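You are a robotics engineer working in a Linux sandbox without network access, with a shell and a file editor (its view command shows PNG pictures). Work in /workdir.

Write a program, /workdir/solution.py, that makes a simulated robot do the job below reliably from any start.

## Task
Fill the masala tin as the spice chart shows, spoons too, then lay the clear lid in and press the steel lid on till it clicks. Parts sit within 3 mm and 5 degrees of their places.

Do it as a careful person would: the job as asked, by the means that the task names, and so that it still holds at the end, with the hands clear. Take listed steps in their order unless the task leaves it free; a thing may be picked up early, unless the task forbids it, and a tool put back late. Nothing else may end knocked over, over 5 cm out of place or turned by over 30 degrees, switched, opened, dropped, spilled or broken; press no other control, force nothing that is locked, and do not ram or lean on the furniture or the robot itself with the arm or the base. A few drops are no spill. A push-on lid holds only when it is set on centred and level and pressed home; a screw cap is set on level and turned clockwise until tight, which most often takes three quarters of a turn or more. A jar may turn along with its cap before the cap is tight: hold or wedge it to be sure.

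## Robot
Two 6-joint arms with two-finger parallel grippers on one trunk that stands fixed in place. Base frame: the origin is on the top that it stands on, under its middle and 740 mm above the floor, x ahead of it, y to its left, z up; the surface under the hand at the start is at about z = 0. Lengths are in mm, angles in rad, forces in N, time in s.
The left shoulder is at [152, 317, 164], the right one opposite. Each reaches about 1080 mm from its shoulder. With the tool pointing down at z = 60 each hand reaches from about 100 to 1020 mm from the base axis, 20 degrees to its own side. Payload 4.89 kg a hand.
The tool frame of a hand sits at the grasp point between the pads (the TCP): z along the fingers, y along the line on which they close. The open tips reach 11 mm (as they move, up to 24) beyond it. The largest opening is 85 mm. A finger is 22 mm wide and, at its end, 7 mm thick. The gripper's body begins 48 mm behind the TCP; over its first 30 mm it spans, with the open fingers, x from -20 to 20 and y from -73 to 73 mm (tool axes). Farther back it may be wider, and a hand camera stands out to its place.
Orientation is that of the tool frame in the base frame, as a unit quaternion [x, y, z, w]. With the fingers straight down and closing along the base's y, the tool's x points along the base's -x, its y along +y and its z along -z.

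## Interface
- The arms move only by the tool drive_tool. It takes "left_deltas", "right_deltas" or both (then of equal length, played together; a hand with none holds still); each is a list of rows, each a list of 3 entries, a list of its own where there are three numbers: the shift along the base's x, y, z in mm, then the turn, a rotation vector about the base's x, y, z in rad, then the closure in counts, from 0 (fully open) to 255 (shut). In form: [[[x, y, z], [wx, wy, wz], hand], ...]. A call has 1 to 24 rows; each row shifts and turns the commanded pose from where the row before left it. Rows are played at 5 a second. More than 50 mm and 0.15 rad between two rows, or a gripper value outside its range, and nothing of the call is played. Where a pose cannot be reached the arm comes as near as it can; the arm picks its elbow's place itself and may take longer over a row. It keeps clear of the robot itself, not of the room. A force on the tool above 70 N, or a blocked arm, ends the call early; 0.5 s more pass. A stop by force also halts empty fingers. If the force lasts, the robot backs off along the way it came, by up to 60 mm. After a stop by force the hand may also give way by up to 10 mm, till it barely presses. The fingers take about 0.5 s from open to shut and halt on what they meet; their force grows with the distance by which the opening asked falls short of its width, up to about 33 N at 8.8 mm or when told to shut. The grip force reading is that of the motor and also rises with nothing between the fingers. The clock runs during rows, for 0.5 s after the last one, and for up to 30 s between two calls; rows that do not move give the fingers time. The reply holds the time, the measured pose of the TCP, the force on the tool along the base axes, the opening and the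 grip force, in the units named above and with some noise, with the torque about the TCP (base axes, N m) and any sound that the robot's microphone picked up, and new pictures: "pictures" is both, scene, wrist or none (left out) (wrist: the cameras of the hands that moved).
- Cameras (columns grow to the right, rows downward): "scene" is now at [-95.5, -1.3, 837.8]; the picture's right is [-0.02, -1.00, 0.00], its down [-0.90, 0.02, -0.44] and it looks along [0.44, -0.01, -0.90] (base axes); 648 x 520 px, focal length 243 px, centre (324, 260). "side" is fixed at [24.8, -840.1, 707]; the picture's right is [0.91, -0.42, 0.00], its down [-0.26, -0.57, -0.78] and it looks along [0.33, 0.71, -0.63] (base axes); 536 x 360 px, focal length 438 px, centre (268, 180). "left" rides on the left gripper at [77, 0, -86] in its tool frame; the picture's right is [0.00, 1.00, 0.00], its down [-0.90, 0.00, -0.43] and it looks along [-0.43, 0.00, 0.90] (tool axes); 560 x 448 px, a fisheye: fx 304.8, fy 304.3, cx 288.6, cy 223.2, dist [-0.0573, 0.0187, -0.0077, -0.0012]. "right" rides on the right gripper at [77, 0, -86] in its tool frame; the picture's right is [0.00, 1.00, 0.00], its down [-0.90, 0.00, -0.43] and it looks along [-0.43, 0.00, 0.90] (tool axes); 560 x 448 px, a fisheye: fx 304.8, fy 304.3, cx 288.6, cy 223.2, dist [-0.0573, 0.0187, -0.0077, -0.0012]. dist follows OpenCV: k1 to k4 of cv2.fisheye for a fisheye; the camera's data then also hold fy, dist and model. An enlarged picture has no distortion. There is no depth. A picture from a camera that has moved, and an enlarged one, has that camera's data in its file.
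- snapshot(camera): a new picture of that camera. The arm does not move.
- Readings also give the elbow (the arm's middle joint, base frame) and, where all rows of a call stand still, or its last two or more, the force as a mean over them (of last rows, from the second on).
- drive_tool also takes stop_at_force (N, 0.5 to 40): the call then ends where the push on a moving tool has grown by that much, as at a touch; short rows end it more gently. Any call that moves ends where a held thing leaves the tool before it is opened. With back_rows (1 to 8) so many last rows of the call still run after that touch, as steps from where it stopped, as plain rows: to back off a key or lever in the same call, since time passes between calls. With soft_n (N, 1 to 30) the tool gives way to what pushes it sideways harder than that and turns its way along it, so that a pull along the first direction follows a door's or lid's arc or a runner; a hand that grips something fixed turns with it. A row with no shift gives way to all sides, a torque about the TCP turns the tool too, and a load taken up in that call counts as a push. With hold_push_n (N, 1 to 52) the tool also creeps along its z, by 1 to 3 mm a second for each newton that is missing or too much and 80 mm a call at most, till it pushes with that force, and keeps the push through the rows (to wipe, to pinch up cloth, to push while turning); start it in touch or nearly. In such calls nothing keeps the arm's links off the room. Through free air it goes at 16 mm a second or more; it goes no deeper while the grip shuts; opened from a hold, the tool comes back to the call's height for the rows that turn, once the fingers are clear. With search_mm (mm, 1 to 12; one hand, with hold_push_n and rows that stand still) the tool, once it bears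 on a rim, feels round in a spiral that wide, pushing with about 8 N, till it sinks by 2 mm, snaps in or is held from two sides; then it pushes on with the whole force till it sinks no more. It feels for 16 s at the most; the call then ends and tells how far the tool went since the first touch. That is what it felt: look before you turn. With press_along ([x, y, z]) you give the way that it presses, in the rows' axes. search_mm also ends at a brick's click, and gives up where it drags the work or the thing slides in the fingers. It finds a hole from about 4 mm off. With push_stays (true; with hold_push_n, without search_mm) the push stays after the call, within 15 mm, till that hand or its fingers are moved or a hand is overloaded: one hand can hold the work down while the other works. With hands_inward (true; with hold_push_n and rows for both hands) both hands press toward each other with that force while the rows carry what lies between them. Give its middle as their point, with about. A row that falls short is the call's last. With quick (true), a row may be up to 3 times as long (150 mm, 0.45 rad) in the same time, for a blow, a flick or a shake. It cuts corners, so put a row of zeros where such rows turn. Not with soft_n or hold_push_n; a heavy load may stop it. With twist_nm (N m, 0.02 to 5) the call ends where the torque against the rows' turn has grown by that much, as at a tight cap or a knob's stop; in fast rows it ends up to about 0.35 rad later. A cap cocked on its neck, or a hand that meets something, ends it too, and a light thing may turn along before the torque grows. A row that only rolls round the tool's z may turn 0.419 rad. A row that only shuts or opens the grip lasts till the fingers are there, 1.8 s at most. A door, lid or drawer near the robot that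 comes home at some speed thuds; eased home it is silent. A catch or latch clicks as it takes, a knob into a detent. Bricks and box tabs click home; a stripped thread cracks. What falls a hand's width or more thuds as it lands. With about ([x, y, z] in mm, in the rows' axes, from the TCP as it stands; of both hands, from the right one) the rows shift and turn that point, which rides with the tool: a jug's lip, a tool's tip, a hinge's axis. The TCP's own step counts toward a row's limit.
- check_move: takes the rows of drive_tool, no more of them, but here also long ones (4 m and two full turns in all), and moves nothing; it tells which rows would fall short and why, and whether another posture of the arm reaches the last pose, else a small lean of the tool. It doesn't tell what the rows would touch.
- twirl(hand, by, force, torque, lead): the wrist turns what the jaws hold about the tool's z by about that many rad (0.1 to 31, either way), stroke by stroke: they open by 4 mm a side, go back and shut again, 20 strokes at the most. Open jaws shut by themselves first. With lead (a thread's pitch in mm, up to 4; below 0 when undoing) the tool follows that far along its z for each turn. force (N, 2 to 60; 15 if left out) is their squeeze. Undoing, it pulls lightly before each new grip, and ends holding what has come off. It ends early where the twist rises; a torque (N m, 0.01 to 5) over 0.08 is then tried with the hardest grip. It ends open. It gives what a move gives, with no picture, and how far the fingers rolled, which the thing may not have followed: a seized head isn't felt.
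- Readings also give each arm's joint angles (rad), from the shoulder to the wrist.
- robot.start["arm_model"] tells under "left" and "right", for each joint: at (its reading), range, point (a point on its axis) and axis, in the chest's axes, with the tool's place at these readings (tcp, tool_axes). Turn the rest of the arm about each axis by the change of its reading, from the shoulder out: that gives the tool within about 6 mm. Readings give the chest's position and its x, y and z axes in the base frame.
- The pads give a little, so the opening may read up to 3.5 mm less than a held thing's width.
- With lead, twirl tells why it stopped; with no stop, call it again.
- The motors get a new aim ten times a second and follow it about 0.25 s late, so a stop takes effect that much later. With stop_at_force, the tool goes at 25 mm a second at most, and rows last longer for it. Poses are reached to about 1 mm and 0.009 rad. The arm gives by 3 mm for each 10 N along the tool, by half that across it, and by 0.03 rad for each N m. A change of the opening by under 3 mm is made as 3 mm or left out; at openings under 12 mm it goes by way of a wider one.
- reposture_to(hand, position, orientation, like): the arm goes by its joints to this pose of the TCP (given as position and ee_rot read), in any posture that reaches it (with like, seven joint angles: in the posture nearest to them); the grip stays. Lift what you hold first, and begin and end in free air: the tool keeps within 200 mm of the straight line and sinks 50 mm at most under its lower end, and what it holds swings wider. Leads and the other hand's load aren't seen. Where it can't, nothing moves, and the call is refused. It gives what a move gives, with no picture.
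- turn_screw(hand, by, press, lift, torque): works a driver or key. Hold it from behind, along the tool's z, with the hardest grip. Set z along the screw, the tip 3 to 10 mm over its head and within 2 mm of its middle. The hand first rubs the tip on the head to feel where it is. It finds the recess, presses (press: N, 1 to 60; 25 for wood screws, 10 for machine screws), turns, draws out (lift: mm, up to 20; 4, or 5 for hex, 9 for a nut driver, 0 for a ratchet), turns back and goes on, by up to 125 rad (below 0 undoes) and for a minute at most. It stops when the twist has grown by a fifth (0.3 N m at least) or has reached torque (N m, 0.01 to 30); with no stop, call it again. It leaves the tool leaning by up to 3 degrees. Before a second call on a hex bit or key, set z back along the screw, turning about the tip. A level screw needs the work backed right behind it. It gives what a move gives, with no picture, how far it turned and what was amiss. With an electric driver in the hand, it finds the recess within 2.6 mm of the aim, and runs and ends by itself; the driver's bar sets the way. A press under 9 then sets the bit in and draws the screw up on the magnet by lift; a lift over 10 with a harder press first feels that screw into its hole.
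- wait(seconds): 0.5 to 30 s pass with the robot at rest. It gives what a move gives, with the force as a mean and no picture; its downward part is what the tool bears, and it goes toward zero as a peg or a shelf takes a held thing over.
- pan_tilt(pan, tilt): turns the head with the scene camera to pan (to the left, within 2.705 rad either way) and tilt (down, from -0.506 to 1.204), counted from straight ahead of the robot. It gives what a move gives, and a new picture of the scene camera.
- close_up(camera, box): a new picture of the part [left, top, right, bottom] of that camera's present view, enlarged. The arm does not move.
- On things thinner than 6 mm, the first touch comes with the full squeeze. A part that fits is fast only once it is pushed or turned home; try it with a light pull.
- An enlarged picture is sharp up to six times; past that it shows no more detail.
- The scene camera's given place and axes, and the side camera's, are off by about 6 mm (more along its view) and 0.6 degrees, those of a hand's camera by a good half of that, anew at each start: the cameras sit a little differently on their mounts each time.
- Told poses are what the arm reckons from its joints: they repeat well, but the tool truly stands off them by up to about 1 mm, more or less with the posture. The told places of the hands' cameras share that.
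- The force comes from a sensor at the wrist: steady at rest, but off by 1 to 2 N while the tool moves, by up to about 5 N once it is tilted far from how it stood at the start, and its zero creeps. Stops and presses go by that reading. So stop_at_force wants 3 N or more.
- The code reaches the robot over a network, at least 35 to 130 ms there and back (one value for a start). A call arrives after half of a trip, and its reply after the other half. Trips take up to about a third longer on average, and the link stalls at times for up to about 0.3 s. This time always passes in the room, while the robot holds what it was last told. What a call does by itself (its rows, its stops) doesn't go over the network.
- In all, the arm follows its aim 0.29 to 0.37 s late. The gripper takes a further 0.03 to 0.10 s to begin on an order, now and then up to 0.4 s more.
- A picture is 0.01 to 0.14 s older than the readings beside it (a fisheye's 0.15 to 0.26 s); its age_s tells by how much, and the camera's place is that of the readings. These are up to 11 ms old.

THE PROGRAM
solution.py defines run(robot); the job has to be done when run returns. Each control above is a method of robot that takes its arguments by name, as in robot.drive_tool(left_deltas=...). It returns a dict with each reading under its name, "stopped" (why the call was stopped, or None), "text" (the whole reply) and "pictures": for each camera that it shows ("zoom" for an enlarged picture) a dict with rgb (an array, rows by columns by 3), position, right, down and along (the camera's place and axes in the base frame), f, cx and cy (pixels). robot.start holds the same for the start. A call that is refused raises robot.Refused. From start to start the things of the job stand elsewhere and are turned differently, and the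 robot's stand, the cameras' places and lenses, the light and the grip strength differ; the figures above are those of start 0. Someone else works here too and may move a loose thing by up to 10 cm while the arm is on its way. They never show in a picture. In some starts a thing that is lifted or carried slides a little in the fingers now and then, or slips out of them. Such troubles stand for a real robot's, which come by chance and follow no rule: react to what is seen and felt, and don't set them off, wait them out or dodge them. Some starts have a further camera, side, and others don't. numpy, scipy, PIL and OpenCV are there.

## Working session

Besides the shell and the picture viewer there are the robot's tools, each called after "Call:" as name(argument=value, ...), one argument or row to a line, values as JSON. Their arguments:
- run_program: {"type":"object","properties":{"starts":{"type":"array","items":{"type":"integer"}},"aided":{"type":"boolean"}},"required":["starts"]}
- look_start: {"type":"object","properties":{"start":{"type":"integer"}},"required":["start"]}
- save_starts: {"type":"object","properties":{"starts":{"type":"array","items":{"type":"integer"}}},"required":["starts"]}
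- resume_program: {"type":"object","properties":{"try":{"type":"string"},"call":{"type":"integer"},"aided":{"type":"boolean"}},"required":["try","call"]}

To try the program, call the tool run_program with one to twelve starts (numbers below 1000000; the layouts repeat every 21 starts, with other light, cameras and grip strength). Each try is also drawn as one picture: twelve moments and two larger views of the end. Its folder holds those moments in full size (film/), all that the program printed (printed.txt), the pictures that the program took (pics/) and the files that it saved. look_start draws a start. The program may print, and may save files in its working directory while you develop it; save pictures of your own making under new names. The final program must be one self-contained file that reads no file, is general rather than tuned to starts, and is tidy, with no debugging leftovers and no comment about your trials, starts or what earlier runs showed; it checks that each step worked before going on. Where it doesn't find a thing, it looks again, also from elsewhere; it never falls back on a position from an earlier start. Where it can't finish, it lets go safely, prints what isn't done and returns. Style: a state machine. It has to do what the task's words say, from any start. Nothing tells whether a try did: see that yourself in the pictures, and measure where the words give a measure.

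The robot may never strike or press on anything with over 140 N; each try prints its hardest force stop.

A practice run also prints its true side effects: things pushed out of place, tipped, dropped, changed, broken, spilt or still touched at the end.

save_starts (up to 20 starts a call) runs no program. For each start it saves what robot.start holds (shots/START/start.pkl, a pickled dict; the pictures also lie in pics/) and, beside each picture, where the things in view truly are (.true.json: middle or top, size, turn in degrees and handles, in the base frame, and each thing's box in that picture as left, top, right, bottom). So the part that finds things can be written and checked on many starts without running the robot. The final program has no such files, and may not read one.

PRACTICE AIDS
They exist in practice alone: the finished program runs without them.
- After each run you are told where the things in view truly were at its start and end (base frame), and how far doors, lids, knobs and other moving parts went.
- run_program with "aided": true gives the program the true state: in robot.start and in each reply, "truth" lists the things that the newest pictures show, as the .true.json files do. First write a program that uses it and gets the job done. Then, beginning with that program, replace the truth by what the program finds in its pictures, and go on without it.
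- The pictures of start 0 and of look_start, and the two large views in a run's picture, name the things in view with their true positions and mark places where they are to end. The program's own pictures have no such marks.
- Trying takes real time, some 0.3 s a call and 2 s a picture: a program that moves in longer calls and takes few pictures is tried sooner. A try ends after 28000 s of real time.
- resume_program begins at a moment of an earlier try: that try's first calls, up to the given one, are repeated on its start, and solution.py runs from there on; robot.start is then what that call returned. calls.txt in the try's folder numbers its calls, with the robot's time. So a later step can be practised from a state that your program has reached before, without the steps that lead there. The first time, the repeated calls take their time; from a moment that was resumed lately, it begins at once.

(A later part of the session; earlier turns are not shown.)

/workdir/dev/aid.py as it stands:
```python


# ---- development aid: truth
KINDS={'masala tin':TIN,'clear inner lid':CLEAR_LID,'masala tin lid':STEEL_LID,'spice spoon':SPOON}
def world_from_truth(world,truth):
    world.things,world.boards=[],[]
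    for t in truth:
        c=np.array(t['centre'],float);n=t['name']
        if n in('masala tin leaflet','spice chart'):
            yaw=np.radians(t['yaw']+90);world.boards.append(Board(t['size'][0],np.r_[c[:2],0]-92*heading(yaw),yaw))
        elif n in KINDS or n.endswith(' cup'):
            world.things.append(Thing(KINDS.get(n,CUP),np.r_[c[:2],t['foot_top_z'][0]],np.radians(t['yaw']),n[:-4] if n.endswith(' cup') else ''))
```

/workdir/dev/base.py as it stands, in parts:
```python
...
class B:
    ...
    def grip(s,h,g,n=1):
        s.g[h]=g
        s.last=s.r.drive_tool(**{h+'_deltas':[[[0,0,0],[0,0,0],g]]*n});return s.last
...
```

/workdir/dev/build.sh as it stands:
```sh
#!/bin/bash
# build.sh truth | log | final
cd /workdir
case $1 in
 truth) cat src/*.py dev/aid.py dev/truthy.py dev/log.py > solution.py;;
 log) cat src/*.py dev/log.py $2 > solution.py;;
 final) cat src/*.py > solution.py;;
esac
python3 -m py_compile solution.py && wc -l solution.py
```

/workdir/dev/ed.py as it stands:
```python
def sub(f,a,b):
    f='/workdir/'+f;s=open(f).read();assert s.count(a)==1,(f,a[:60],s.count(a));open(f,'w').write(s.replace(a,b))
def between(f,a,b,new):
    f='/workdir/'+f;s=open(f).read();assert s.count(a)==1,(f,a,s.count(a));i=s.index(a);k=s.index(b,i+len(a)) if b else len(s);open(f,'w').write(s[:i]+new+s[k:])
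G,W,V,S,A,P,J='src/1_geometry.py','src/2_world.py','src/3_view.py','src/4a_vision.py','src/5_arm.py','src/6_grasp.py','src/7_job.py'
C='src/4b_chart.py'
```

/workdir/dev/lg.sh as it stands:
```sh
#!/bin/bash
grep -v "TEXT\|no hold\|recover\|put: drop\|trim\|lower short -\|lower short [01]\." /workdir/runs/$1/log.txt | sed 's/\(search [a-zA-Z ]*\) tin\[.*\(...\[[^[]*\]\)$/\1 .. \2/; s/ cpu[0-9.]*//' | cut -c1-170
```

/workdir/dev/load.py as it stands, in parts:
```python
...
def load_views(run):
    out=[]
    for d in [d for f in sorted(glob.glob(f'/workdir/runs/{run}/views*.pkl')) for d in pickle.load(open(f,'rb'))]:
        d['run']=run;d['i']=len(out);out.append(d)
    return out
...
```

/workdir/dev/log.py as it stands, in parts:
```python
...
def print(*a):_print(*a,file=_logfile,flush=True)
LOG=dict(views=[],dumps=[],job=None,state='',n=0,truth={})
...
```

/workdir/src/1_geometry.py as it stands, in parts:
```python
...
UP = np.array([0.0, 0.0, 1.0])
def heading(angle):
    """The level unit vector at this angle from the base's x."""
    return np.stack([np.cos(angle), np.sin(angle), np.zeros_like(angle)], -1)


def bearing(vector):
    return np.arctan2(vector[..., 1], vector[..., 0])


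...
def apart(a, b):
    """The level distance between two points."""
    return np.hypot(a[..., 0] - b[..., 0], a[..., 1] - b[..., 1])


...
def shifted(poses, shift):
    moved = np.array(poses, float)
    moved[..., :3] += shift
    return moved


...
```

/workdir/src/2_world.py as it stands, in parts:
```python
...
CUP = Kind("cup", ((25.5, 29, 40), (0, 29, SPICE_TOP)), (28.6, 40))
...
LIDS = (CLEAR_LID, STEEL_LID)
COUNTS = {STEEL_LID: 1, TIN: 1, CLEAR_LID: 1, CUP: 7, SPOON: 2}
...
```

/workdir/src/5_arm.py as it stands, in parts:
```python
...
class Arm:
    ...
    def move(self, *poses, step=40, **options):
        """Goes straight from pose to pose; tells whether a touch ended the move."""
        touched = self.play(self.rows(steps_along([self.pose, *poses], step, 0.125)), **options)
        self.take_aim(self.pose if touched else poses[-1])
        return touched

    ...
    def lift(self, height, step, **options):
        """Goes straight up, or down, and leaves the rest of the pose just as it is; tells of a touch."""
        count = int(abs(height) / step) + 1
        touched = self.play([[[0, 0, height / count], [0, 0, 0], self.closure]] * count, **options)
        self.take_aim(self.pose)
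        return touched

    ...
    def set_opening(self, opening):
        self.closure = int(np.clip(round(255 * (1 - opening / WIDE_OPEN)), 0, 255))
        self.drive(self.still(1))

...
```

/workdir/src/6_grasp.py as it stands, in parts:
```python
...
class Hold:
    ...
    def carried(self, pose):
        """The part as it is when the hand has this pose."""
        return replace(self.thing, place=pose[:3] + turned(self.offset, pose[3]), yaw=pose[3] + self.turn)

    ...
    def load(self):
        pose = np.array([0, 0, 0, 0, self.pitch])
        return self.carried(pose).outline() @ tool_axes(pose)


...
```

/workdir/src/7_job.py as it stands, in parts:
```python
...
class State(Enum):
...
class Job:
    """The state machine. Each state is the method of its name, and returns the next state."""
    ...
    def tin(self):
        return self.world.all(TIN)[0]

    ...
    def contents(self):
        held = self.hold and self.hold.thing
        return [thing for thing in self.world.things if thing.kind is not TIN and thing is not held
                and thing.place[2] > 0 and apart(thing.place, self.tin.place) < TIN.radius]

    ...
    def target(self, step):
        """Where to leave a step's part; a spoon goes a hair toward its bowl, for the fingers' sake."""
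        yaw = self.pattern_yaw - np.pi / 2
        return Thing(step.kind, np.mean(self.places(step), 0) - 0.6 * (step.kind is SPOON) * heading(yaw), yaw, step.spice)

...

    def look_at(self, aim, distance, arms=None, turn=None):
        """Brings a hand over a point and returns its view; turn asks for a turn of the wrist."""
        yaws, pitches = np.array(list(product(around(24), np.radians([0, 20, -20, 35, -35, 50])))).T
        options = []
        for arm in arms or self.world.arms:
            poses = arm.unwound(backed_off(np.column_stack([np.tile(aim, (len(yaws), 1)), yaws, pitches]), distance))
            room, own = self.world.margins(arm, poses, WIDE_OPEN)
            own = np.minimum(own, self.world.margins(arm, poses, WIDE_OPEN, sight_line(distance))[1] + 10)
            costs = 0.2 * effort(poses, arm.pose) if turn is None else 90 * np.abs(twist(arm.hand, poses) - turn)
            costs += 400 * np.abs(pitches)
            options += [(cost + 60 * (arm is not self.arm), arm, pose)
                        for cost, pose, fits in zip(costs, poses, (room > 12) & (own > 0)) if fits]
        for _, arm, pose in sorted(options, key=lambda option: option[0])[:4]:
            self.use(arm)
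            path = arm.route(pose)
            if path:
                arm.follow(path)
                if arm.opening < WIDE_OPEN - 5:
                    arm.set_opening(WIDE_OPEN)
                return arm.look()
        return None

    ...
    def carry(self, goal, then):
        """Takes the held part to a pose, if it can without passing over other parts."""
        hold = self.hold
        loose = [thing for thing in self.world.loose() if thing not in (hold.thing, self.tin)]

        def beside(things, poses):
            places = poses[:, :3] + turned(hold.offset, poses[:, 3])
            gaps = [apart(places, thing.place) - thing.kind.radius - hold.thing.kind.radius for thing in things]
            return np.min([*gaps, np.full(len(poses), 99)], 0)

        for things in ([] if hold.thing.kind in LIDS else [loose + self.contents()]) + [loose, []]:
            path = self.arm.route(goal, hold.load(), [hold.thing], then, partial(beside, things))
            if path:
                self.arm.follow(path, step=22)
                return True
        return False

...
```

Call:
run_program(
  starts=[34,35,36,37,38,39,40,41,43,44,45,46],
  aided=true,
)

```text
start 34: the program ran to its end; ended at 602 s after 436 calls; force stops 0; side effects: none; picture: runs/042_start34/film.png
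truly, at the start (base frame, mm): masala tin middle [317.0, -99.0, 33.0], turned -70.0 degrees; salt cup middle [134.0, -209.0, 20.0], turned 91.0 degrees; turmeric cup middle [498.0, -136.0, 20.0], turned 74.0 degrees; mustard cup middle [335.0, 93.0, 20.0], turned -73.0 degrees; coriander cup middle [128.0, -113.0, 20.0], turned -62.0 degrees; chilli cup middle [213.0, 56.0, 20.0], turned 106.0 degrees; cardamom cup middle [482.0, -239.0, 20.0], turned 12.0 degrees; cumin cup middle [456.0, 29.0, 20.0], turned 136.0 degrees; spice spoon middle [295.0, 172.0, 5.0], turned -31.0 degrees; spice spoon middle [412.0, 161.0, 5.0], turned 75.0 degrees; clear inner lid middle [59.0, 174.0, 9.0], turned -72.0 degrees; masala tin lid middle [388.0, -482.0, 18.0], turned 169.0 degrees; masala tin leaflet middle [579.0, 290.0, 133.0], turned -79.0 degrees; spice chart middle [687.0, -163.0, 133.0], turned -79.0 degrees
truly, at the end (base frame, mm): masala tin middle [319.0, -98.0, 33.0], turned -69.0 degrees; salt cup middle [320.0, -99.0, 24.0], turned 110.0 degrees; turmeric cup middle [261.0, -114.0, 24.0], turned 56.0 degrees; mustard cup middle [303.0, -157.0, 24.0], turned -137.0 degrees; coriander cup middle [362.0, -142.0, 24.0], turned -143.0 degrees; chilli cup middle [378.0, -84.0, 24.0], turned -175.0 degrees; cardamom cup middle [336.0, -41.0, 24.0], turned 63.0 degrees; cumin cup middle [277.0, -55.0, 24.0], turned 104.0 degrees; spice spoon middle [259.0, -113.0, 33.0], turned -75.0 degrees; spice spoon middle [379.0, -84.0, 33.0], turned -74.0 degrees; clear inner lid middle [319.0, -99.0, 53.0], turned -89.0 degrees; masala tin lid middle [319.0, -98.0, 72.0], turned -126.0 degrees; masala tin leaflet middle [579.0, 290.0, 133.0], turned -79.0 degrees
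JUDGE salt 1.4 ring [1.  1.  0.9 1.2 0.4 1.4] yaw 14.3 spoons [(1.4, 1, 33.0), (1.7, 2, 33.0)] lids [(1.0, 53.0), (0.0, 72.0)] tilts []
closed True troubles [] tries salt cup:ap3pu1 coriander cup:ap1pu1nu1 chilli cup:ap1pu1nu1 cardamom cup:ap1pu1nu1

start 35: the program ran to its end; ended at 550 s after 385 calls; force stops 0; side effects: none; picture: runs/042_start35/film.png
truly, at the start (base frame, mm): masala tin middle [321.0, 69.0, 33.0], turned -106.0 degrees; salt cup middle [108.0, -9.0, 20.0], turned 21.0 degrees; turmeric cup middle [119.0, 88.0, 20.0], turned 9.0 degrees; mustard cup middle [502.0, 284.0, 20.0], turned 155.0 degrees; coriander cup middle [267.0, 245.0, 20.0], turned -119.0 degrees; chilli cup middle [369.0, 252.0, 20.0], turned -98.0 degrees; cardamom cup middle [469.0, -43.0, 20.0], turned -67.0 degrees; cumin cup middle [484.0, 193.0, 20.0], turned 13.0 degrees; spice spoon middle [502.0, 86.0, 5.0], turned -23.0 degrees; spice spoon middle [539.0, 454.0, 5.0], turned 18.0 degrees; clear inner lid middle [366.0, 488.0, 9.0], turned -77.0 degrees; masala tin lid middle [140.0, -224.0, 18.0], turned -161.0 degrees; spice chart middle [605.0, -174.0, 133.0], turned -101.0 degrees; masala tin leaflet middle [699.0, 258.0, 133.0], turned -107.0 degrees
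truly, at the end (base frame, mm): masala tin middle [322.0, 69.0, 33.0], turned -106.0 degrees; salt cup middle [322.0, 70.0, 24.0], turned 34.0 degrees; turmeric cup middle [263.0, 83.0, 24.0], turned 32.0 degrees; mustard cup middle [280.0, 25.0, 24.0], turned 171.0 degrees; coriander cup middle [339.0, 12.0, 24.0], turned -164.0 degrees; chilli cup middle [381.0, 55.0, 24.0], turned -88.0 degrees; cardamom cup middle [363.0, 113.0, 24.0], turned -69.0 degrees; cumin cup middle [303.0, 127.0, 24.0], turned -63.0 degrees; spice spoon middle [382.0, 55.0, 33.0], turned -102.0 degrees; spice spoon middle [262.0, 84.0, 33.0], turned -103.0 degrees; clear inner lid middle [321.0, 69.0, 53.0], turned -152.0 degrees; masala tin lid middle [322.0, 69.0, 72.0], turned -142.0 degrees
JUDGE salt 1.0 ring [0.3 1.1 0.7 0.3 1.4 0.4] yaw -13.1 spoons [(1.1, 1, 33.0), (1.7, 0, 33.0)] lids [(1.0, 53.0), (0.0, 72.0)] tilts []
closed True troubles [] tries turmeric cup:ap2pu2

start 36: the program ran to its end; ended at 602 s after 429 calls; force stops 0; side effects: none; picture: runs/042_start36/film.png
truly, at the start (base frame, mm): masala tin middle [297.0, 133.0, 33.0], turned -92.0 degrees; salt cup middle [275.0, -23.0, 20.0], turned -76.0 degrees; turmeric cup middle [108.0, -35.0, 20.0], turned 40.0 degrees; mustard cup middle [178.0, 329.0, 20.0], turned -165.0 degrees; coriander cup middle [100.0, 215.0, 20.0], turned -78.0 degrees; chilli cup middle [438.0, 476.0, 20.0], turned 176.0 degrees; cardamom cup middle [457.0, 166.0, 20.0], turned -135.0 degrees; cumin cup middle [462.0, 6.0, 20.0], turned -64.0 degrees; spice spoon middle [273.0, 302.0, 5.0], turned 101.0 degrees; spice spoon middle [434.0, 330.0, 5.0], turned 159.0 degrees; clear inner lid middle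 [217.0, 477.0, 9.0], turned -3.0 degrees; masala tin lid middle [274.0, -267.0, 18.0], turned 109.0 degrees; masala tin leaflet middle [628.0, 333.0, 133.0], turned -92.0 degrees; spice chart middle [630.0, -72.0, 133.0], turned -84.0 degrees
truly, at the end (base frame, mm): masala tin middle [299.0, 133.0, 33.0], turned -92.0 degrees; salt cup middle [299.0, 134.0, 24.0], turned -67.0 degrees; turmeric cup middle [238.0, 133.0, 24.0], turned 95.0 degrees; mustard cup middle [270.0, 81.0, 24.0], turned -130.0 degrees; coriander cup middle [330.0, 80.0, 24.0], turned -52.0 degrees; chilli cup middle [360.0, 134.0, 24.0], turned 160.0 degrees; cardamom cup middle [329.0, 185.0, 24.0], turned -79.0 degrees; cumin cup middle [268.0, 185.0, 24.0], turned -106.0 degrees; spice spoon middle [359.0, 134.0, 33.0], turned -90.0 degrees; spice spoon middle [237.0, 131.0, 33.0], turned -92.0 degrees; clear inner lid middle [299.0, 133.0, 53.0], turned -64.0 degrees; masala tin lid middle [299.0, 133.0, 72.0], turned 156.0 degrees; masala tin leaflet middle [628.0, 333.0, 133.0], turned -92.0 degrees
JUDGE salt 1.0 ring [0.7 0.9 1.  0.7 0.3 0.7] yaw 0.5 spoons [(0.7, 0, 33.0), (2.1, -2, 33.0)] lids [(0.0, 53.0), (0.0, 72.0)] tilts []
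closed True troubles [] tries turmeric cup:ap1pu1nu1

start 37: the program ran to its end; ended at 687 s after 563 calls; force stops 0; side effects: none; picture: runs/042_start37/film.png
truly, at the start (base frame, mm): masala tin middle [191.0, -105.0, 33.0], turned -79.0 degrees; salt cup middle [527.0, -420.0, 20.0], turned 83.0 degrees; turmeric cup middle [356.0, -34.0, 20.0], turned 160.0 degrees; mustard cup middle [372.0, 202.0, 20.0], turned 105.0 degrees; coriander cup middle [457.0, 14.0, 20.0], turned 160.0 degrees; chilli cup middle [101.0, 32.0, 20.0], turned -156.0 degrees; cardamom cup middle [418.0, -148.0, 20.0], turned 90.0 degrees; cumin cup middle [456.0, -288.0, 20.0], turned -32.0 degrees; spice spoon middle [319.0, 50.0, 5.0], turned 120.0 degrees; spice spoon middle [341.0, 125.0, 5.0], turned -161.0 degrees; clear inner lid middle [111.0, 218.0, 9.0], turned 97.0 degrees; masala tin lid middle [304.0, -522.0, 18.0], turned 61.0 degrees; spice chart middle [657.0, -250.0, 133.0], turned -82.0 degrees; masala tin leaflet middle [610.0, 154.0, 133.0], turned -75.0 degrees
truly, at the end (base frame, mm): masala tin middle [190.0, -110.0, 33.0], turned -79.0 degrees; salt cup middle [191.0, -107.0, 24.0], turned -152.0 degrees; turmeric cup middle [356.0, -34.0, 20.0], turned 160.0 degrees; mustard cup middle [173.0, -165.0, 36.0], turned -27.0 degrees; coriander cup middle [457.0, 14.0, 20.0], turned 160.0 degrees; chilli cup middle [101.0, 32.0, 20.0], turned -156.0 degrees; cardamom cup middle [418.0, -148.0, 20.0], turned 90.0 degrees; cumin cup middle [456.0, -288.0, 20.0], turned -32.0 degrees; spice spoon middle [319.0, 50.0, 5.0], turned 120.0 degrees; spice spoon middle [341.0, 125.0, 5.0], turned -161.0 degrees; clear inner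 lid middle [111.0, 218.0, 9.0], turned 97.0 degrees; masala tin lid middle [304.0, -522.0, 18.0], turned 61.0 degrees
JUDGE salt 3.2 ring [142.6 303.6 117.1 131.4 268.4 260.5] yaw 177.9 spoons [(176.1, 32, 5.0), (254.0, 111, 5.0)] lids [(337.4, 9.0), (427.5, 18.0)] tilts [('mustard cup', 47)]
closed False troubles ['stopped in row 11 (right hand): the held thing left the tool; the comm', 'stopped in row 18 (right hand): the held thing left the tool; the comm', 'the fingers did not close on the mustard cup'] tries salt cup:ap3pu2nu2 mustard cup:ap5pu2nu1

start 38: the program ran to its end; ended at 556 s after 384 calls; force stops 0; side effects: none; picture: runs/042_start38/film.png
truly, at the start (base frame, mm): masala tin middle [329.0, 96.0, 33.0], turned -94.0 degrees; salt cup middle [374.0, -198.0, 20.0], turned 79.0 degrees; turmeric cup middle [92.0, -34.0, 20.0], turned 4.0 degrees; mustard cup middle [504.0, 351.0, 20.0], turned 66.0 degrees; coriander cup middle [183.0, 200.0, 20.0], turned 169.0 degrees; chilli cup middle [316.0, 248.0, 20.0], turned -162.0 degrees; cardamom cup middle [465.0, -76.0, 20.0], turned 60.0 degrees; cumin cup middle [411.0, 245.0, 20.0], turned 155.0 degrees; spice spoon middle [303.0, 333.0, 5.0], turned -30.0 degrees; spice spoon middle [373.0, 367.0, 5.0], turned 19.0 degrees; clear inner lid middle [324.0, 539.0, 9.0], turned 96.0 degrees; masala tin lid middle [153.0, -253.0, 18.0], turned -174.0 degrees; spice chart middle [645.0, -41.0, 133.0], turned -97.0 degrees; masala tin leaflet middle [663.0, 359.0, 133.0], turned -94.0 degrees
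truly, at the end (base frame, mm): masala tin middle [331.0, 96.0, 33.0], turned -93.0 degrees; salt cup middle [331.0, 96.0, 24.0], turned 114.0 degrees; turmeric cup middle [269.0, 100.0, 24.0], turned 57.0 degrees; mustard cup middle [297.0, 45.0, 24.0], turned 101.0 degrees; coriander cup middle [358.0, 42.0, 24.0], turned 148.0 degrees; chilli cup middle [391.0, 92.0, 24.0], turned -96.0 degrees; cardamom cup middle [365.0, 146.0, 24.0], turned 72.0 degrees; cumin cup middle [304.0, 150.0, 24.0], turned 64.0 degrees; spice spoon middle [392.0, 93.0, 33.0], turned -93.0 degrees; spice spoon middle [270.0, 101.0, 33.0], turned -93.0 degrees; clear inner lid middle [330.0, 96.0, 53.0], turned 13.0 degrees; masala tin lid middle [331.0, 96.0, 72.0], turned -156.0 degrees; masala tin leaflet middle [663.0, 359.0, 133.0], turned -94.0 degrees
JUDGE salt 0.0 ring [0.4 0.3 0.8 1.6 0.3 0.5] yaw -3.7 spoons [(1.1, 1, 33.0), (1.3, 1, 33.0)] lids [(1.0, 53.0), (0.0, 72.0)] tilts []
closed True troubles [] tries turmeric spoon:ap1pu1nu1

start 39: the program ran to its end; ended at 601 s after 410 calls; force stops 0; side effects: none; picture: runs/042_start39/film.png
truly, at the start (base frame, mm): masala tin middle [320.0, 129.0, 33.0], turned -102.0 degrees; salt cup middle [119.0, 56.0, 20.0], turned -131.0 degrees; turmeric cup middle [485.0, 141.0, 20.0], turned 137.0 degrees; mustard cup middle [530.0, 294.0, 20.0], turned -14.0 degrees; coriander cup middle [246.0, 327.0, 20.0], turned -48.0 degrees; chilli cup middle [114.0, 157.0, 20.0], turned -118.0 degrees; cardamom cup middle [332.0, -67.0, 20.0], turned -103.0 degrees; cumin cup middle [439.0, -79.0, 20.0], turned -2.0 degrees; spice spoon middle [467.0, 353.0, 5.0], turned -140.0 degrees; spice spoon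 middle [527.0, 524.0, 5.0], turned -60.0 degrees; clear inner lid middle [270.0, 516.0, 9.0], turned 39.0 degrees; masala tin lid middle [234.0, -251.0, 18.0], turned -104.0 degrees; masala tin leaflet middle [691.0, 324.0, 133.0], turned -101.0 degrees; spice chart middle [601.0, -183.0, 133.0], turned -111.0 degrees
truly, at the end (base frame, mm): masala tin middle [320.0, 129.0, 33.0], turned -102.0 degrees; salt cup middle [321.0, 129.0, 24.0], turned -55.0 degrees; turmeric cup middle [262.0, 140.0, 24.0], turned 129.0 degrees; mustard cup middle [281.0, 83.0, 24.0], turned 27.0 degrees; coriander cup middle [341.0, 73.0, 24.0], turned -90.0 degrees; chilli cup middle [381.0, 118.0, 24.0], turned -65.0 degrees; cardamom cup middle [360.0, 174.0, 24.0], turned -109.0 degrees; cumin cup middle [301.0, 187.0, 24.0], turned 63.0 degrees; spice spoon middle [381.0, 117.0, 33.0], turned -100.0 degrees; spice spoon middle [262.0, 141.0, 33.0], turned -101.0 degrees; clear inner lid middle [321.0, 129.0, 53.0], turned -44.0 degrees; masala tin lid middle [320.0, 129.0, 72.0], turned -64.0 degrees
JUDGE salt 1.0 ring [1.6 1.5 0.5 1.5 1.3 1. ] yaw -10.7 spoons [(1.7, 1, 33.0), (1.6, 0, 33.0)] lids [(1.0, 53.0), (0.0, 72.0)] tilts []
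closed True troubles [] tries cumin cup:ap1pu1nu1 turmeric spoon:ap1pu1nu1

start 40: the program ran to its end; ended at 634 s after 441 calls; force stops 0; side effects: none; picture: runs/042_start40/film.png
truly, at the start (base frame, mm): masala tin middle [321.0, 114.0, 33.0], turned 81.0 degrees; salt cup middle [60.0, 106.0, 20.0], turned -51.0 degrees; turmeric cup middle [439.0, -214.0, 20.0], turned -80.0 degrees; mustard cup middle [479.0, 426.0, 20.0], turned 157.0 degrees; coriander cup middle [180.0, 285.0, 20.0], turned -20.0 degrees; chilli cup middle [355.0, 357.0, 20.0], turned 0.0 degrees; cardamom cup middle [455.0, -87.0, 20.0], turned 128.0 degrees; cumin cup middle [481.0, 31.0, 20.0], turned 84.0 degrees; spice spoon middle [365.0, 567.0, 5.0], turned 40.0 degrees; spice spoon middle [494.0, 138.0, 5.0], turned 72.0 degrees; clear inner lid middle [224.0, 536.0, 9.0], turned 168.0 degrees; masala tin lid middle [171.0, -190.0, 18.0], turned 98.0 degrees; spice chart middle [619.0, -116.0, 133.0], turned -96.0 degrees; masala tin leaflet middle [688.0, 329.0, 133.0], turned -95.0 degrees
truly, at the end (base frame, mm): masala tin middle [322.0, 115.0, 33.0], turned 82.0 degrees; salt cup middle [322.0, 115.0, 24.0], turned 1.0 degrees; turmeric cup middle [261.0, 121.0, 24.0], turned 71.0 degrees; mustard cup middle [285.0, 66.0, 24.0], turned 178.0 degrees; coriander cup middle [346.0, 60.0, 24.0], turned 142.0 degrees; chilli cup middle [382.0, 107.0, 24.0], turned -7.0 degrees; cardamom cup middle [358.0, 163.0, 24.0], turned 138.0 degrees; cumin cup middle [298.0, 171.0, 24.0], turned 38.0 degrees; spice spoon middle [262.0, 122.0, 33.0], turned -97.0 degrees; spice spoon middle [382.0, 108.0, 33.0], turned -97.0 degrees; clear inner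 lid middle [322.0, 115.0, 54.0], turned 33.0 degrees; masala tin lid middle [322.0, 115.0, 72.0], turned 116.0 degrees
JUDGE salt 0.0 ring [0.9 0.6 1.  1.4 0.4 0.5] yaw -6.7 spoons [(0.1, 0, 33.0), (0.1, 0, 33.0)] lids [(0.0, 54.0), (0.0, 72.0)] tilts []
closed True troubles ['stopped in row 21 (left hand): the held thing left the tool; the comma'] tries coriander cup:ap3pu2 turmeric spoon:ap1pu1nu1

start 41: the program ran to its end; ended at 520 s after 377 calls; force stops 0; side effects: none; picture: runs/042_start41/film.png
truly, at the start (base frame, mm): masala tin middle [331.0, -90.0, 33.0], turned -91.0 degrees; salt cup middle [366.0, -262.0, 20.0], turned 112.0 degrees; turmeric cup middle [70.0, -145.0, 20.0], turned 89.0 degrees; mustard cup middle [331.0, 95.0, 20.0], turned 145.0 degrees; coriander cup middle [499.0, -70.0, 20.0], turned -162.0 degrees; chilli cup middle [151.0, -98.0, 20.0], turned -5.0 degrees; cardamom cup middle [489.0, 66.0, 20.0], turned -85.0 degrees; cumin cup middle [488.0, -168.0, 20.0], turned 74.0 degrees; spice spoon middle [415.0, 54.0, 5.0], turned 71.0 degrees; spice spoon middle [488.0, 363.0, 5.0], turned 65.0 degrees; clear inner lid middle [151.0, 177.0, 9.0], turned 51.0 degrees; masala tin lid middle [297.0, -448.0, 18.0], turned -85.0 degrees; masala tin leaflet middle [675.0, 146.0, 133.0], turned -95.0 degrees; spice chart middle [651.0, -230.0, 133.0], turned -95.0 degrees
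truly, at the end (base frame, mm): masala tin middle [333.0, -89.0, 33.0], turned -91.0 degrees; salt cup middle [333.0, -88.0, 24.0], turned 140.0 degrees; turmeric cup middle [272.0, -84.0, 24.0], turned 12.0 degrees; mustard cup middle [299.0, -139.0, 24.0], turned 57.0 degrees; coriander cup middle [359.0, -143.0, 24.0], turned 121.0 degrees; chilli cup middle [393.0, -94.0, 24.0], turned -46.0 degrees; cardamom cup middle [367.0, -40.0, 24.0], turned -170.0 degrees; cumin cup middle [307.0, -33.0, 24.0], turned 160.0 degrees; spice spoon middle [394.0, -93.0, 33.0], turned -94.0 degrees; spice spoon middle [273.0, -83.0, 33.0], turned -95.0 degrees; clear inner lid middle [333.0, -89.0, 53.0], turned 42.0 degrees; masala tin lid middle [333.0, -89.0, 72.0], turned -18.0 degrees
JUDGE salt 1.0 ring [0.3 0.7 0.4 0.7 1.3 0.9] yaw -4.6 spoons [(1.1, 1, 33.0), (1.2, 0, 33.0)] lids [(0.0, 53.0), (0.0, 72.0)] tilts []
closed True troubles [] tries salt cup:ap3pu1 turmeric spoon:ap1pu1nu1

start 43: the program ran to its end; ended at 878 s after 600 calls; force stops 0; side effects: none; picture: runs/042_start43/film.png
truly, at the start (base frame, mm): masala tin middle [276.0, 186.0, 33.0], turned -96.0 degrees; salt cup middle [292.0, -178.0, 20.0], turned 54.0 degrees; turmeric cup middle [109.0, 22.0, 20.0], turned -161.0 degrees; mustard cup middle [420.0, 549.0, 20.0], turned 149.0 degrees; coriander cup middle [445.0, 171.0, 20.0], turned 36.0 degrees; chilli cup middle [214.0, 345.0, 20.0], turned -109.0 degrees; cardamom cup middle [222.0, 0.0, 20.0], turned 123.0 degrees; cumin cup middle [362.0, -2.0, 20.0], turned 158.0 degrees; spice spoon middle [480.0, 447.0, 5.0], turned -5.0 degrees; spice spoon middle [382.0, 412.0, 5.0], turned 160.0 degrees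; clear inner lid middle [246.0, 589.0, 9.0], turned 83.0 degrees; masala tin lid middle [90.0, -210.0, 18.0], turned 163.0 degrees; spice chart middle [583.0, -80.0, 133.0], turned -91.0 degrees; masala tin leaflet middle [653.0, 424.0, 133.0], turned -93.0 degrees
truly, at the end (base frame, mm): masala tin middle [276.0, 186.0, 33.0], turned -96.0 degrees; salt cup middle [276.0, 186.0, 24.0], turned 140.0 degrees; turmeric cup middle [216.0, 192.0, 24.0], turned -164.0 degrees; mustard cup middle [241.0, 136.0, 24.0], turned 164.0 degrees; coriander cup middle [302.0, 131.0, 24.0], turned 1.0 degrees; chilli cup middle [337.0, 180.0, 24.0], turned -163.0 degrees; cardamom cup middle [311.0, 236.0, 24.0], turned 80.0 degrees; cumin cup middle [251.0, 241.0, 24.0], turned -55.0 degrees; spice spoon middle [480.0, 447.0, 5.0], turned -5.0 degrees; spice spoon middle [446.0, 193.0, 20.0], turned -7.0 degrees; clear inner lid middle [246.0, 589.0, 9.0], turned 83.0 degrees; masala tin lid middle [90.0, -210.0, 18.0], turned 163.0 degrees; masala tin leaflet middle [653.0, 424.0, 133.0], turned -93.0 degrees
JUDGE salt 0.0 ring [0.9 0.7 0.6 0.5 0.3 0.6] yaw -5.3 spoons [(302.8, 90, 5.0), (110.5, 88, 20.0)] lids [(404.1, 9.0), (437.5, 18.0)] tilts [('spice spoon', 88)]
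closed False troubles ['stopped in row 16 (left hand): the held thing left the tool; the comma', 'stopped in row 17 (left hand): the held thing left the tool; the comma', 'stopped in row 16 (left hand): the held thing left the tool; the comma', 'the fingers did not close on the spoon', 'the spoon is out of reach'] tries salt cup:ap2pu1nu1 mustard cup:ap2pu2 cardamom cup:ap2pu2 chilli spoon:ap7pu1ex4

start 44: the program ran to its end; ended at 626 s after 422 calls; force stops 0; side effects: none; picture: runs/042_start44/film.png
truly, at the start (base frame, mm): masala tin middle [293.0, 140.0, 33.0], turned -101.0 degrees; salt cup middle [298.0, -62.0, 20.0], turned -100.0 degrees; turmeric cup middle [429.0, -82.0, 20.0], turned 62.0 degrees; mustard cup middle [465.0, 570.0, 20.0], turned -35.0 degrees; coriander cup middle [109.0, 280.0, 20.0], turned -41.0 degrees; chilli cup middle [553.0, 457.0, 20.0], turned 115.0 degrees; cardamom cup middle [428.0, 36.0, 20.0], turned -141.0 degrees; cumin cup middle [192.0, -31.0, 20.0], turned -10.0 degrees; spice spoon middle [477.0, 200.0, 5.0], turned 28.0 degrees; spice spoon middle [352.0, 588.0, 5.0], turned 171.0 degrees; clear inner lid middle [329.0, 421.0, 9.0], turned -109.0 degrees; masala tin lid middle [176.0, -214.0, 18.0], turned 147.0 degrees; spice chart middle [570.0, -189.0, 133.0], turned -99.0 degrees; masala tin leaflet middle [695.0, 326.0, 133.0], turned -104.0 degrees
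truly, at the end (base frame, mm): masala tin middle [294.0, 140.0, 33.0], turned -100.0 degrees; salt cup middle [294.0, 140.0, 24.0], turned -85.0 degrees; turmeric cup middle [234.0, 150.0, 24.0], turned -170.0 degrees; mustard cup middle [255.0, 94.0, 24.0], turned -33.0 degrees; coriander cup middle [314.0, 83.0, 24.0], turned -43.0 degrees; chilli cup middle [353.0, 129.0, 24.0], turned 98.0 degrees; cardamom cup middle [333.0, 185.0, 24.0], turned -80.0 degrees; cumin cup middle [274.0, 196.0, 24.0], turned 143.0 degrees; spice spoon middle [353.0, 130.0, 33.0], turned -100.0 degrees; spice spoon middle [235.0, 150.0, 33.0], turned -100.0 degrees; clear inner lid middle [294.0, 139.0, 53.0], turned -167.0 degrees; masala tin lid middle [294.0, 140.0, 72.0], turned 179.0 degrees
JUDGE salt 0.0 ring [0.5 0.3 0.2 1.  1.  1.1] yaw -10.4 spoons [(1.0, 0, 33.0), (1.0, 0, 33.0)] lids [(1.0, 53.0), (0.0, 72.0)] tilts []
closed True troubles [] tries turmeric spoon:ap1pu1nu1 steel lid:ap5pu1pr1

start 45: the program ran to its end; ended at 536 s after 391 calls; force stops 0; side effects: none; picture: runs/042_start45/film.png
truly, at the start (base frame, mm): masala tin middle [331.0, 136.0, 33.0], turned 171.0 degrees; salt cup middle [368.0, -52.0, 20.0], turned -60.0 degrees; turmeric cup middle [136.0, 87.0, 20.0], turned 75.0 degrees; mustard cup middle [513.0, 319.0, 20.0], turned 83.0 degrees; coriander cup middle [180.0, 245.0, 20.0], turned 160.0 degrees; chilli cup middle [298.0, 338.0, 20.0], turned -19.0 degrees; cardamom cup middle [251.0, -29.0, 20.0], turned -134.0 degrees; cumin cup middle [114.0, 3.0, 20.0], turned -112.0 degrees; spice spoon middle [528.0, 449.0, 5.0], turned 25.0 degrees; spice spoon middle [440.0, 314.0, 5.0], turned -160.0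 degrees; clear inner lid middle [330.0, 583.0, 9.0], turned 9.0 degrees; masala tin lid middle [141.0, -189.0, 18.0], turned 172.0 degrees; spice chart middle [592.0, -114.0, 133.0], turned -110.0 degrees; masala tin leaflet middle [683.0, 342.0, 133.0], turned -103.0 degrees
truly, at the end (base frame, mm): masala tin middle [333.0, 137.0, 33.0], turned 172.0 degrees; salt cup middle [333.0, 137.0, 24.0], turned -41.0 degrees; turmeric cup middle [274.0, 148.0, 24.0], turned 120.0 degrees; mustard cup middle [293.0, 91.0, 24.0], turned 121.0 degrees; coriander cup middle [352.0, 79.0, 24.0], turned 141.0 degrees; chilli cup middle [392.0, 124.0, 24.0], turned -31.0 degrees; cardamom cup middle [372.0, 182.0, 24.0], turned 58.0 degrees; cumin cup middle [313.0, 194.0, 24.0], turned -62.0 degrees; spice spoon middle [274.0, 150.0, 33.0], turned -102.0 degrees; spice spoon middle [392.0, 123.0, 33.0], turned -103.0 degrees; clear inner lid middle [333.0, 136.0, 53.0], turned -73.0 degrees; masala tin lid middle [333.0, 137.0, 72.0], turned -176.0 degrees
JUDGE salt 0.0 ring [1.3 0.8 0.5 0.9 0.6 1. ] yaw -11.2 spoons [(1.3, -1, 33.0), (2.2, -2, 33.0)] lids [(1.0, 53.0), (0.0, 72.0)] tilts []
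closed True troubles [] tries cardamom cup:ap1pu1nu1

start 46: the program ran to its end; ended at 694 s after 508 calls; force stops 0; side effects: none; picture: runs/042_start46/film.png
truly, at the start (base frame, mm): masala tin middle [301.0, -101.0, 33.0], turned -97.0 degrees; salt cup middle [460.0, -239.0, 20.0], turned -72.0 degrees; turmeric cup middle [75.0, -132.0, 20.0], turned -169.0 degrees; mustard cup middle [524.0, 183.0, 20.0], turned -78.0 degrees; coriander cup middle [280.0, 106.0, 20.0], turned 109.0 degrees; chilli cup middle [131.0, 18.0, 20.0], turned -52.0 degrees; cardamom cup middle [84.0, -262.0, 20.0], turned -175.0 degrees; cumin cup middle [463.0, -86.0, 20.0], turned 122.0 degrees; spice spoon middle [375.0, 125.0, 5.0], turned 14.0 degrees; spice spoon middle [470.0, 321.0, 5.0], turned 68.0 degrees; clear inner lid middle [313.0, 323.0, 9.0], turned -93.0 degrees; masala tin lid middle [272.0, -481.0, 18.0], turned -31.0 degrees; spice chart middle [628.0, -311.0, 133.0], turned -95.0 degrees; masala tin leaflet middle [675.0, 82.0, 133.0], turned -99.0 degrees
truly, at the end (base frame, mm): masala tin middle [302.0, -100.0, 33.0], turned -96.0 degrees; salt cup middle [302.0, -101.0, 24.0], turned -45.0 degrees; turmeric cup middle [243.0, -95.0, 24.0], turned 38.0 degrees; mustard cup middle [268.0, -150.0, 24.0], turned 178.0 degrees; coriander cup middle [328.0, -155.0, 24.0], turned 98.0 degrees; chilli cup middle [363.0, -106.0, 24.0], turned 76.0 degrees; cardamom cup middle [338.0, -52.0, 24.0], turned -145.0 degrees; cumin cup middle [276.0, -45.0, 24.0], turned -162.0 degrees; spice spoon middle [363.0, -105.0, 33.0], turned -94.0 degrees; spice spoon middle [242.0, -94.0, 33.0], turned -95.0 degrees; clear inner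 lid middle [302.0, -101.0, 53.0], turned -154.0 degrees; masala tin lid middle [302.0, -100.0, 72.0], turned 41.0 degrees; spice chart middle [628.0, -311.0, 133.0], turned -95.0 degrees
JUDGE salt 1.0 ring [0.9 0.6 1.  1.3 0.6 1.9] yaw -5.2 spoons [(0.9, 1, 33.0), (0.6, 0, 33.0)] lids [(1.0, 53.0), (0.0, 72.0)] tilts []
closed True troubles ['stopped in row 11 (left hand): the held thing left the tool; the comma', 'stopped in row 4 (right hand): the held thing left the tool; the comma'] tries turmeric cup:ap2pu2nu1 coriander cup:ap2pu1nu1 chilli cup:ap2pu2nu1 chilli spoon:ap1pu1nu1 steel lid:ap4pu2pr1
```

```bash
cd /workdir; dev/lg.sh 042_start37 | sed -n '/approach/,$p' | head -70; echo; dev/lg.sh 042_start43 | sed -n '/approach chilli spoon/,$p' | head -70
```

```text
[92] t128 approach salt cup right [ 526.8 -421.1   44.4  -18.     0. ] w58 a0.0 o85.0 direct True s46
[93] t132 inspect salt cup 
[96] t138 approach salt cup right [ 526.9 -421.3   44.4  -18.     0. ] w58 a0.0 o85.0 direct True s46
[100] t146 grasp salt cup w 56.3 dF [-0.4 -0.4 -1. ]
[105] t156 put salt cup 
put: stopped in row 11 (right hand): the held thing left the tool; the commanded pose is now the measured one
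   forget salt cup [ 192.7 -104.5   77.8]
[109] t158 inspect salt cup 
[113] t164 search salt cup .. cup[ 177. -100.]
[119] t169 approach salt cup right [ 177.2 -100.8   48.4  -21.     0. ] w58 a0.0 o85.0 direct True s44
[123] t175 grasp salt cup w 57.0 dF [ 0.4 -0.2 -1.1]
[127] t188 put salt cup 
[135] t192 inspect salt cup saltcu:0.7
   locate mustard cup [370.  202.5   0. ] -> [373.3 201.3   0. ] view 37
[140] t198 approach mustard cup right [373.3 201.3  44.4  51.    0. ] w58 a0.0 o85.0 direct True s41
[146] t204 grasp mustard cup w 56.7 dF [-0.2  0.  -0.6]
[150] t210 put mustard cup 
put: stopped in row 18 (right hand): the held thing left the tool; the commanded pose is now the measured one
   forget mustard cup [168.  -24.4  85.7]
[153] t213 inspect mustard cup saltcu:0.8
[157] t248 search mustard cup .. cup[232.  31.]
   locate mustard cup [231.8  31.4   0. ] -> None view 52
   forget mustard cup [231.8  31.4   0. ]
[191] t254 approach mustard cup right [231.8  31.4  44.4  54.    0. ] w58 a0.0 o85.0 direct True s45
[195] t304 search mustard cup .. cup[235.  32.]
   locate mustard cup [234.8  32.4   0. ] -> None view 65
   forget mustard cup [234.8  32.4   0. ]
[237] t313 approach mustard cup right [234.8  32.4  44.4  78.    0. ] w58 a0.0 o85.0 direct True s45
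[243] t403 search mustard cup .. cup[229.  23.]
   locate mustard cup [228.7  22.8   0. ] -> [230.6  18.5   0. ] view 89
[323] t408 approach mustard cup right [229.1  26.8  44.4 -90.    0. ] w58 a0.0 o85.0 direct True s44
[329] t418 grasp mustard cup w 84.7 dF [-0.1 -0.2 -0.2]
grasp: the fingers did not close on the mustard cup
   forget mustard cup [229.2  27.8   0. ]
[337] t421 search mustard cup .. cup[230.  23.]
   locate mustard cup [229.7  22.8   0. ] -> [227.2  18.6   0. ] view 93
[340] t424 approach mustard cup right [ 231.2   25.    44.4 -114.     0. ] w58 a0.0 o85.0 direct True s44
[344] t432 grasp mustard cup w 57.0 dF [ 0.9  0.4 -1.2]
[349] t449 put mustard cup 
[358] t463 inspect mustard cup saltcu:12.5 mustcu:8.9
[369] t478 nudge_cup salt cup 
[377] t488 inspect salt cup saltcu:1.0 mustcu:7.9
[385] t497 nudge_cup mustard cup 
[390] t512 inspect mustard cup saltcu:3.5 mustcu:2.9
[401] t521 nudge_cup salt cup 
   forget mustard cup [ 174.5 -167.9    4. ]
[409] t536 inspect salt cup saltcu:3.5
Not found: cup
[420] t681 search salt cup .. cup[ 192. -107.]
Not done: the tin is not filled and closed.
[560] t685 finish salt cup 

[320] t467 approach chilli spoon left [373.6 414.8  28.5 -20.    0. ] w8 a0.0 o30 direct True s28
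[324] t472 grasp chilli spoon w 8.0 dF [ 0.3 -0.1 -0.3]
[328] t476 put chilli spoon 
put: stopped in row 16 (left hand): the held thing left the tool; the commanded pose is now the measured one
   forget spoon [420.6 224.6  71.4]
[332] t482 inspect chilli spoon saltcu:0.3 mustcu:1.0 turmcu:0.5 coricu:1.0 chilcu:1.2 cumicu:0.6 cardcu:1.0
[337] t484 search chilli spoon .. spo[409. 202.]
[340] t506 examine chilli spoon 
   locate spoon [406.8 201.6   0. ] -> None view 87
   forget spoon [406.8 201.6   0. ]
[353] t514 approach chilli spoon left [406.  190.6  26.   -6.    0. ] w20 a0.0 o66 direct False s8
[357] t518 search chilli spoon .. spo[405. 202.]
[361] t536 examine chilli spoon 
[373] t549 approach chilli spoon right [408.4 190.6  26.    0.    0. ] w20 a0.0 o66 direct False s9
[379] t553 grasp chilli spoon w 66.4 dF [ 0.1 -0.9 -0.3]
[382] t563 approach chilli spoon right [404.7 191.1  26.  186.    0. ] w20 a0.0 o66 direct False s8
[387] t571 grasp chilli spoon w 66.8 dF [-0.2  0.1 -1. ]
grasp: the fingers did not close on the spoon
   forget spoon [405.4 201.7   0. ]
[394] t576 search chilli spoon .. spo[412. 199.]
[398] t599 examine chilli spoon 
[411] t616 approach chilli spoon left [ 406.8  187.6   26.  -180.     0. ] w20 a0.0 o66 direct False s8
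[419] t621 grasp chilli spoon w 41.6 dF [ 0.8 -0.1 -0.5]
[423] t628 set_aside chilli spoon 
   locate spoon [440.2 230.4   0. ] -> [441.9 224.6   0. ] view 104
[428] t634 approach chilli spoon left [441.3 247.7  27.7 -88.9 -38. ] w8 a0.0 o30 direct True s34
[434] t640 grasp chilli spoon w 8.0 dF [ 0.4 -0.4 -0.4]
   forget spoon [444.7 141.4   0. ]
[438] t648 turn_over chilli spoon 
[441] t656 search chilli spoon .. spo[578. 220.]
[448] t672 examine chilli spoon 
[461] t672 approach chilli spoon 
approach: the spoon is out of reach
   forget spoon [567.5 218.2   0. ]
Not found: spoon
[462] t874 search chilli spoon .. cup[312. 236.]
Not done: the tin is not filled and closed.
[597] t877 finish chilli spoon 
```

```bash
cd /workdir && for r in runs/0{33,34,40,42}_*; do grep -H -B1 -A1 "held thing left" $r/log.txt | grep "forget\|held thing" | sed 's/runs.//; s/.log.txt.//; s/the held thing.*//' | paste - - | cut -c1-150; done
```

```text
033_start10grasp: stopped in row 3 (left hand): 	
033_start14   TEXT ["left joints allow a turn about the tool's z of: [2.269, -3.84]", 'heard: thud', 'stopped in row 10 (left hand): 	033_start14put: 
040_start23put: stopped in row 13 (right hand): 	040_start23put: stopped in row 18 (left hand): 
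040_start26put: stopped in row 12 (left hand): 	
040_start27put: stopped in row 13 (left hand): 	040_start27put: stopped in row 6 (right hand): 
040_start30put: stopped in row 6 (left hand): 	
040_start32grasp: stopped in row 4 (right hand): 	040_start32grasp: stopped in row 4 (left hand): 
042_start37put: stopped in row 11 (right hand): 	042_start37put: stopped in row 18 (right hand): 
042_start40put: stopped in row 21 (left hand): 	
042_start43put: stopped in row 16 (left hand): 	042_start43put: stopped in row 17 (left hand): 
042_start43put: stopped in row 16 (left hand): 	
042_start46put: stopped in row 11 (left hand): 	042_start46put: stopped in row 4 (right hand): grep: runs/034_start19/log.txt: No such file or directory
```

```bash
cd /workdir/dev && python3 - <<'E'
from calib import *
for r,n,st in (('042_start37','mustard cup','mustard cup'),('042_start43','spice spoon','chilli spoon')):
  V=load_views(r);last=None
  for i,d in enumerate(V):
    x=[(t['centre'],t['yaw'],t['tilt']) for t in d['truth'] if t['name']==n]
    if x!=last and x: print(i,d['state'],d['step'],x)
    last=x or last
E
cd ..; for r in runs/0{33,34,40,42}_*; do grep -H -A1 "^[a-z_]*: stopped.*held thing left" $r/log.txt 2>/dev/null| grep "forget\|held thing" | sed 's/runs.//; s/.log.txt./ /; s/the held thing.*//' | paste - - | cut -c1-150; done
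```

```text
0 survey None [([372.0, 202.0, 20.0], 105.0, 0)]
40 put mustard cup [([372.0, 202.0, 34.0], 105.0, 0)]
41 inspect mustard cup [([226.0, 16.0, 32.0], 153.0, 50)]
92 search mustard cup [([227.0, 16.0, 32.0], 155.0, 50)]
95 put mustard cup [([227.0, 16.0, 46.0], 154.0, 51)]
96 put mustard cup [([178.0, -151.0, 110.0], -31.0, 51)]
97 inspect mustard cup [([178.0, -152.0, 36.0], -31.0, 50)]
101 inspect salt cup [([174.0, -160.0, 36.0], -30.0, 57)]
104 inspect mustard cup [([174.0, -162.0, 36.0], -28.0, 47)]
108 inspect salt cup [([173.0, -165.0, 36.0], -27.0, 47)]
0 survey None [([480.0, 447.0, 5.0], -5.0, 0), ([382.0, 412.0, 5.0], 160.0, 0)]
80 put chilli spoon [([480.0, 447.0, 5.0], -5.0, 0), ([383.0, 412.0, 19.0], 160.0, 0)]
81 inspect chilli spoon [([480.0, 447.0, 5.0], -5.0, 0), ([407.0, 202.0, 5.0], 90.0, 180)]
97 search chilli spoon [([480.0, 447.0, 5.0], -5.0, 0), ([408.0, 198.0, 5.0], 90.0, 180)]
104 approach chilli spoon [([480.0, 447.0, 5.0], -5.0, 0), ([441.0, 219.0, 5.0], 90.0, 180)]
107 search chilli spoon [([480.0, 447.0, 5.0], -5.0, 0), ([446.0, 193.0, 20.0], -7.0, 88)]
033_start10 grasp: stopped in row 3 (left hand): 	
033_start14 put: stopped in row 10 (left hand): 	
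040_start23 put: stopped in row 13 (right hand): 	040_start23 put: stopped in row 18 (left hand): 
040_start26 put: stopped in row 12 (left hand): 	
040_start27 put: stopped in row 13 (left hand): 	040_start27 put: stopped in row 6 (right hand): 
040_start30 put: stopped in row 6 (left hand): 	
040_start32 grasp: stopped in row 4 (right hand): 	040_start32 grasp: stopped in row 4 (left hand): 
042_start37 put: stopped in row 11 (right hand): 	042_start37 put: stopped in row 18 (right hand): 
042_start40 put: stopped in row 21 (left hand): 	
042_start43 put: stopped in row 16 (left hand): 	042_start43 put: stopped in row 17 (left hand): 
042_start43 put: stopped in row 16 (left hand): 	
042_start46 put: stopped in row 11 (left hand): 	042_start46 put: stopped in row 4 (right hand): 
```

```bash
cd /workdir/dev && cat x_drop.py; python3 - <<'E'
from ed import *
sub(J,'''    def look_at(self, aim, distance, arms=None, turn=None):
        """Brings a hand over a point and returns its view; turn asks for a turn of the wrist."""''','''    def look_at(self, aim, distance, arms=None, turn=None, pitch=0.0):
        """Brings a hand over a point and returns its view; turn asks for a turn of the wrist."""''')
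sub(J,'costs += 400 * np.abs(pitches)','costs += 400 * np.abs(pitches - pitch)')
sub(J,'''        for things in ([] if hold.thing.kind in LIDS else [loose + self.contents()]) + [loose, []]:
''','''        shunned = [] if hold.thing.kind in LIDS else [loose + [self.tin], loose + self.contents()]
        for things in (*shunned, loose, []):
''')
E
cat > x_collect.py <<'E'

_set_in=Job.set_in
RNG=np.random.default_rng()
def _trial(self,pose,above):
    if self.step.slot==0 or RNG.random()<.2:return _set_in(self,pose,above)
    arm,step=self.arm,self.step
    r=RNG.uniform(66,122);out=heading(bearing(self.target(step).place-self.tin.place))
    try:arm.move(shifted(above,(r-60.5)*out+4*UP))
    except Trouble:pass
    at=self.hold.carried(arm.pose).place*[1,1,0];thing=self.hold.thing
    arm.set_opening(self.hold.grip.width+12);self.hold=None;arm.lift(40,10)
    self.world.things.remove(thing);COUNTS[CUP]-=1;self.steps=[s for s in self.steps if s is not step and s.kind is CUP]
    LOG['state']='wide'
    for turn in (2.4,.8,-.8,-2.4):self.look_at(at+35*UP,130,[arm],turn)
    t=[t for t in LOG['now'] if t['name']==str(step)][0];_print(step,'r %.0f'%r,'w',self.pick.grip.width,'->r %.0f'%apart(np.array(t['centre']),self.tin.place),'moved %.0f'%apart(np.array(t['centre']),at),t['centre'][2],t['tilt'])
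    LOG['state']='near'
    if t['tilt']>3:
        for turn in (-2.4,-.8,.8,2.4):self.look_at(np.array(t['centre']),110,[arm],turn,-.35)
    LOG['state']='put'
    return True
Job.set_in=_trial
_nc=name_cups
def name_cups(w):
    if COUNTS[CUP]==7:_nc(w)
Job.press=lambda s:State.FINISH
Job.nudge_cup=lambda s:(s.steps.remove(s.step),State.CHOOSE)[1]
E
./build.sh log dev/x_collect.py; python3 -c "
import pickle;print(pickle.load(open('/workdir/runs/042_start37/views.pkl','rb'))[50]['truth'][:4])"
```

```text
# ---- experiment: emulated slip-outs during carries
import os
XR=np.random.default_rng(int.from_bytes(os.urandom(4),'little'))
X=dict(kinds=KINDS,left=COUNT)
_carry=Job.carry
_follow=Arm.follow
def _xf(self,path,step=40):
    j=LOG['job']
    if j.hold and LOG['state']=='put' and j.hold.thing.kind in X['kinds'] and X['left']>0 and (SAME or j.step.tries['drop']<1):
        X['left']-=1;j.step.tries.clear();j.step.tries['drop']=1
        PP=steps_along([self.pose,*path[1:]],step,0.125);rows=self.rows(PP);k=XR.integers(len(rows))
        if SAME:k=max(0,int((apart(PP,j.tin.place)>125).sum())-2)
        wide=int(np.clip(255*(1-(j.hold.grip.width+16)/85),0,255))
        if k>18:self.drive(rows[:k-10][:24]);rows=rows[min(k-10,24):];k-=min(k-10,24)
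        self.drive((rows[:k]+[[r[0],r[1],wide] for r in (rows+self.still(2))[k:k+2]])[:24]);self.closure=wide;self.take_aim(self.pose)
        v=self.look();name={CUP:j.step.spice+' cup',SPOON:'spice spoon',CLEAR_LID:'clear inner lid',STEEL_LID:'masala tin lid'}[j.hold.thing.kind]
        c=j.hold.carried(self.pose).place
        print('   DROP',name,'from',c,'r %.0f'%apart(c,j.tin.place),'->',[(t['centre'],t['tilt']) for t in self.rig.call('pan_tilt',pan=0,tilt=1.15)['truth']+v.truth if t['name']==name][:2])
        raise Trouble('dropped')
    return _follow(self,path,step)
Arm.follow=_xf
_su=side_up
def side_up(views,spoon):
    r=_su(views,spoon);print('   SIDE',[(round(float(a),1),b.flipped) for a,b in DBG[-1]],[v.index for v in views],'true',[(t['centre'],t['tilt']) for t in LOG['now'] if 'spoon' in t['name'] and apart(np.array(t['centre']),spoon.place)<30]);return r
2135 solution.py
[{'name': 'masala tin', 'centre': [191.0, -105.0, 33.0], 'size': [190.0, 190.0, 66.0], 'yaw': -79.0, 'tilt': 0, 'foot_top_z': [0.0, 66.0]}, {'name': 'salt cup', 'centre': [192.0, -104.0, 24.0], 'size': [58.0, 58.0, 40.0], 'yaw': -153.0, 'tilt': 0, 'foot_top_z': [4.0, 44.0]}, {'name': 'turmeric cup', 'centre': [356.0, -34.0, 20.0], 'size': [58.0, 58.0, 40.0], 'yaw': 160.0, 'tilt': 0, 'foot_top_z': [0.0, 40.0]}, {'name': 'mustard cup', 'centre': [226.0, 16.0, 32.0], 'size': [58.0, 58.0, 40.0], 'yaw': 153.0, 'tilt': 50, 'foot_top_z': [-7.0, 71.0]}]
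```

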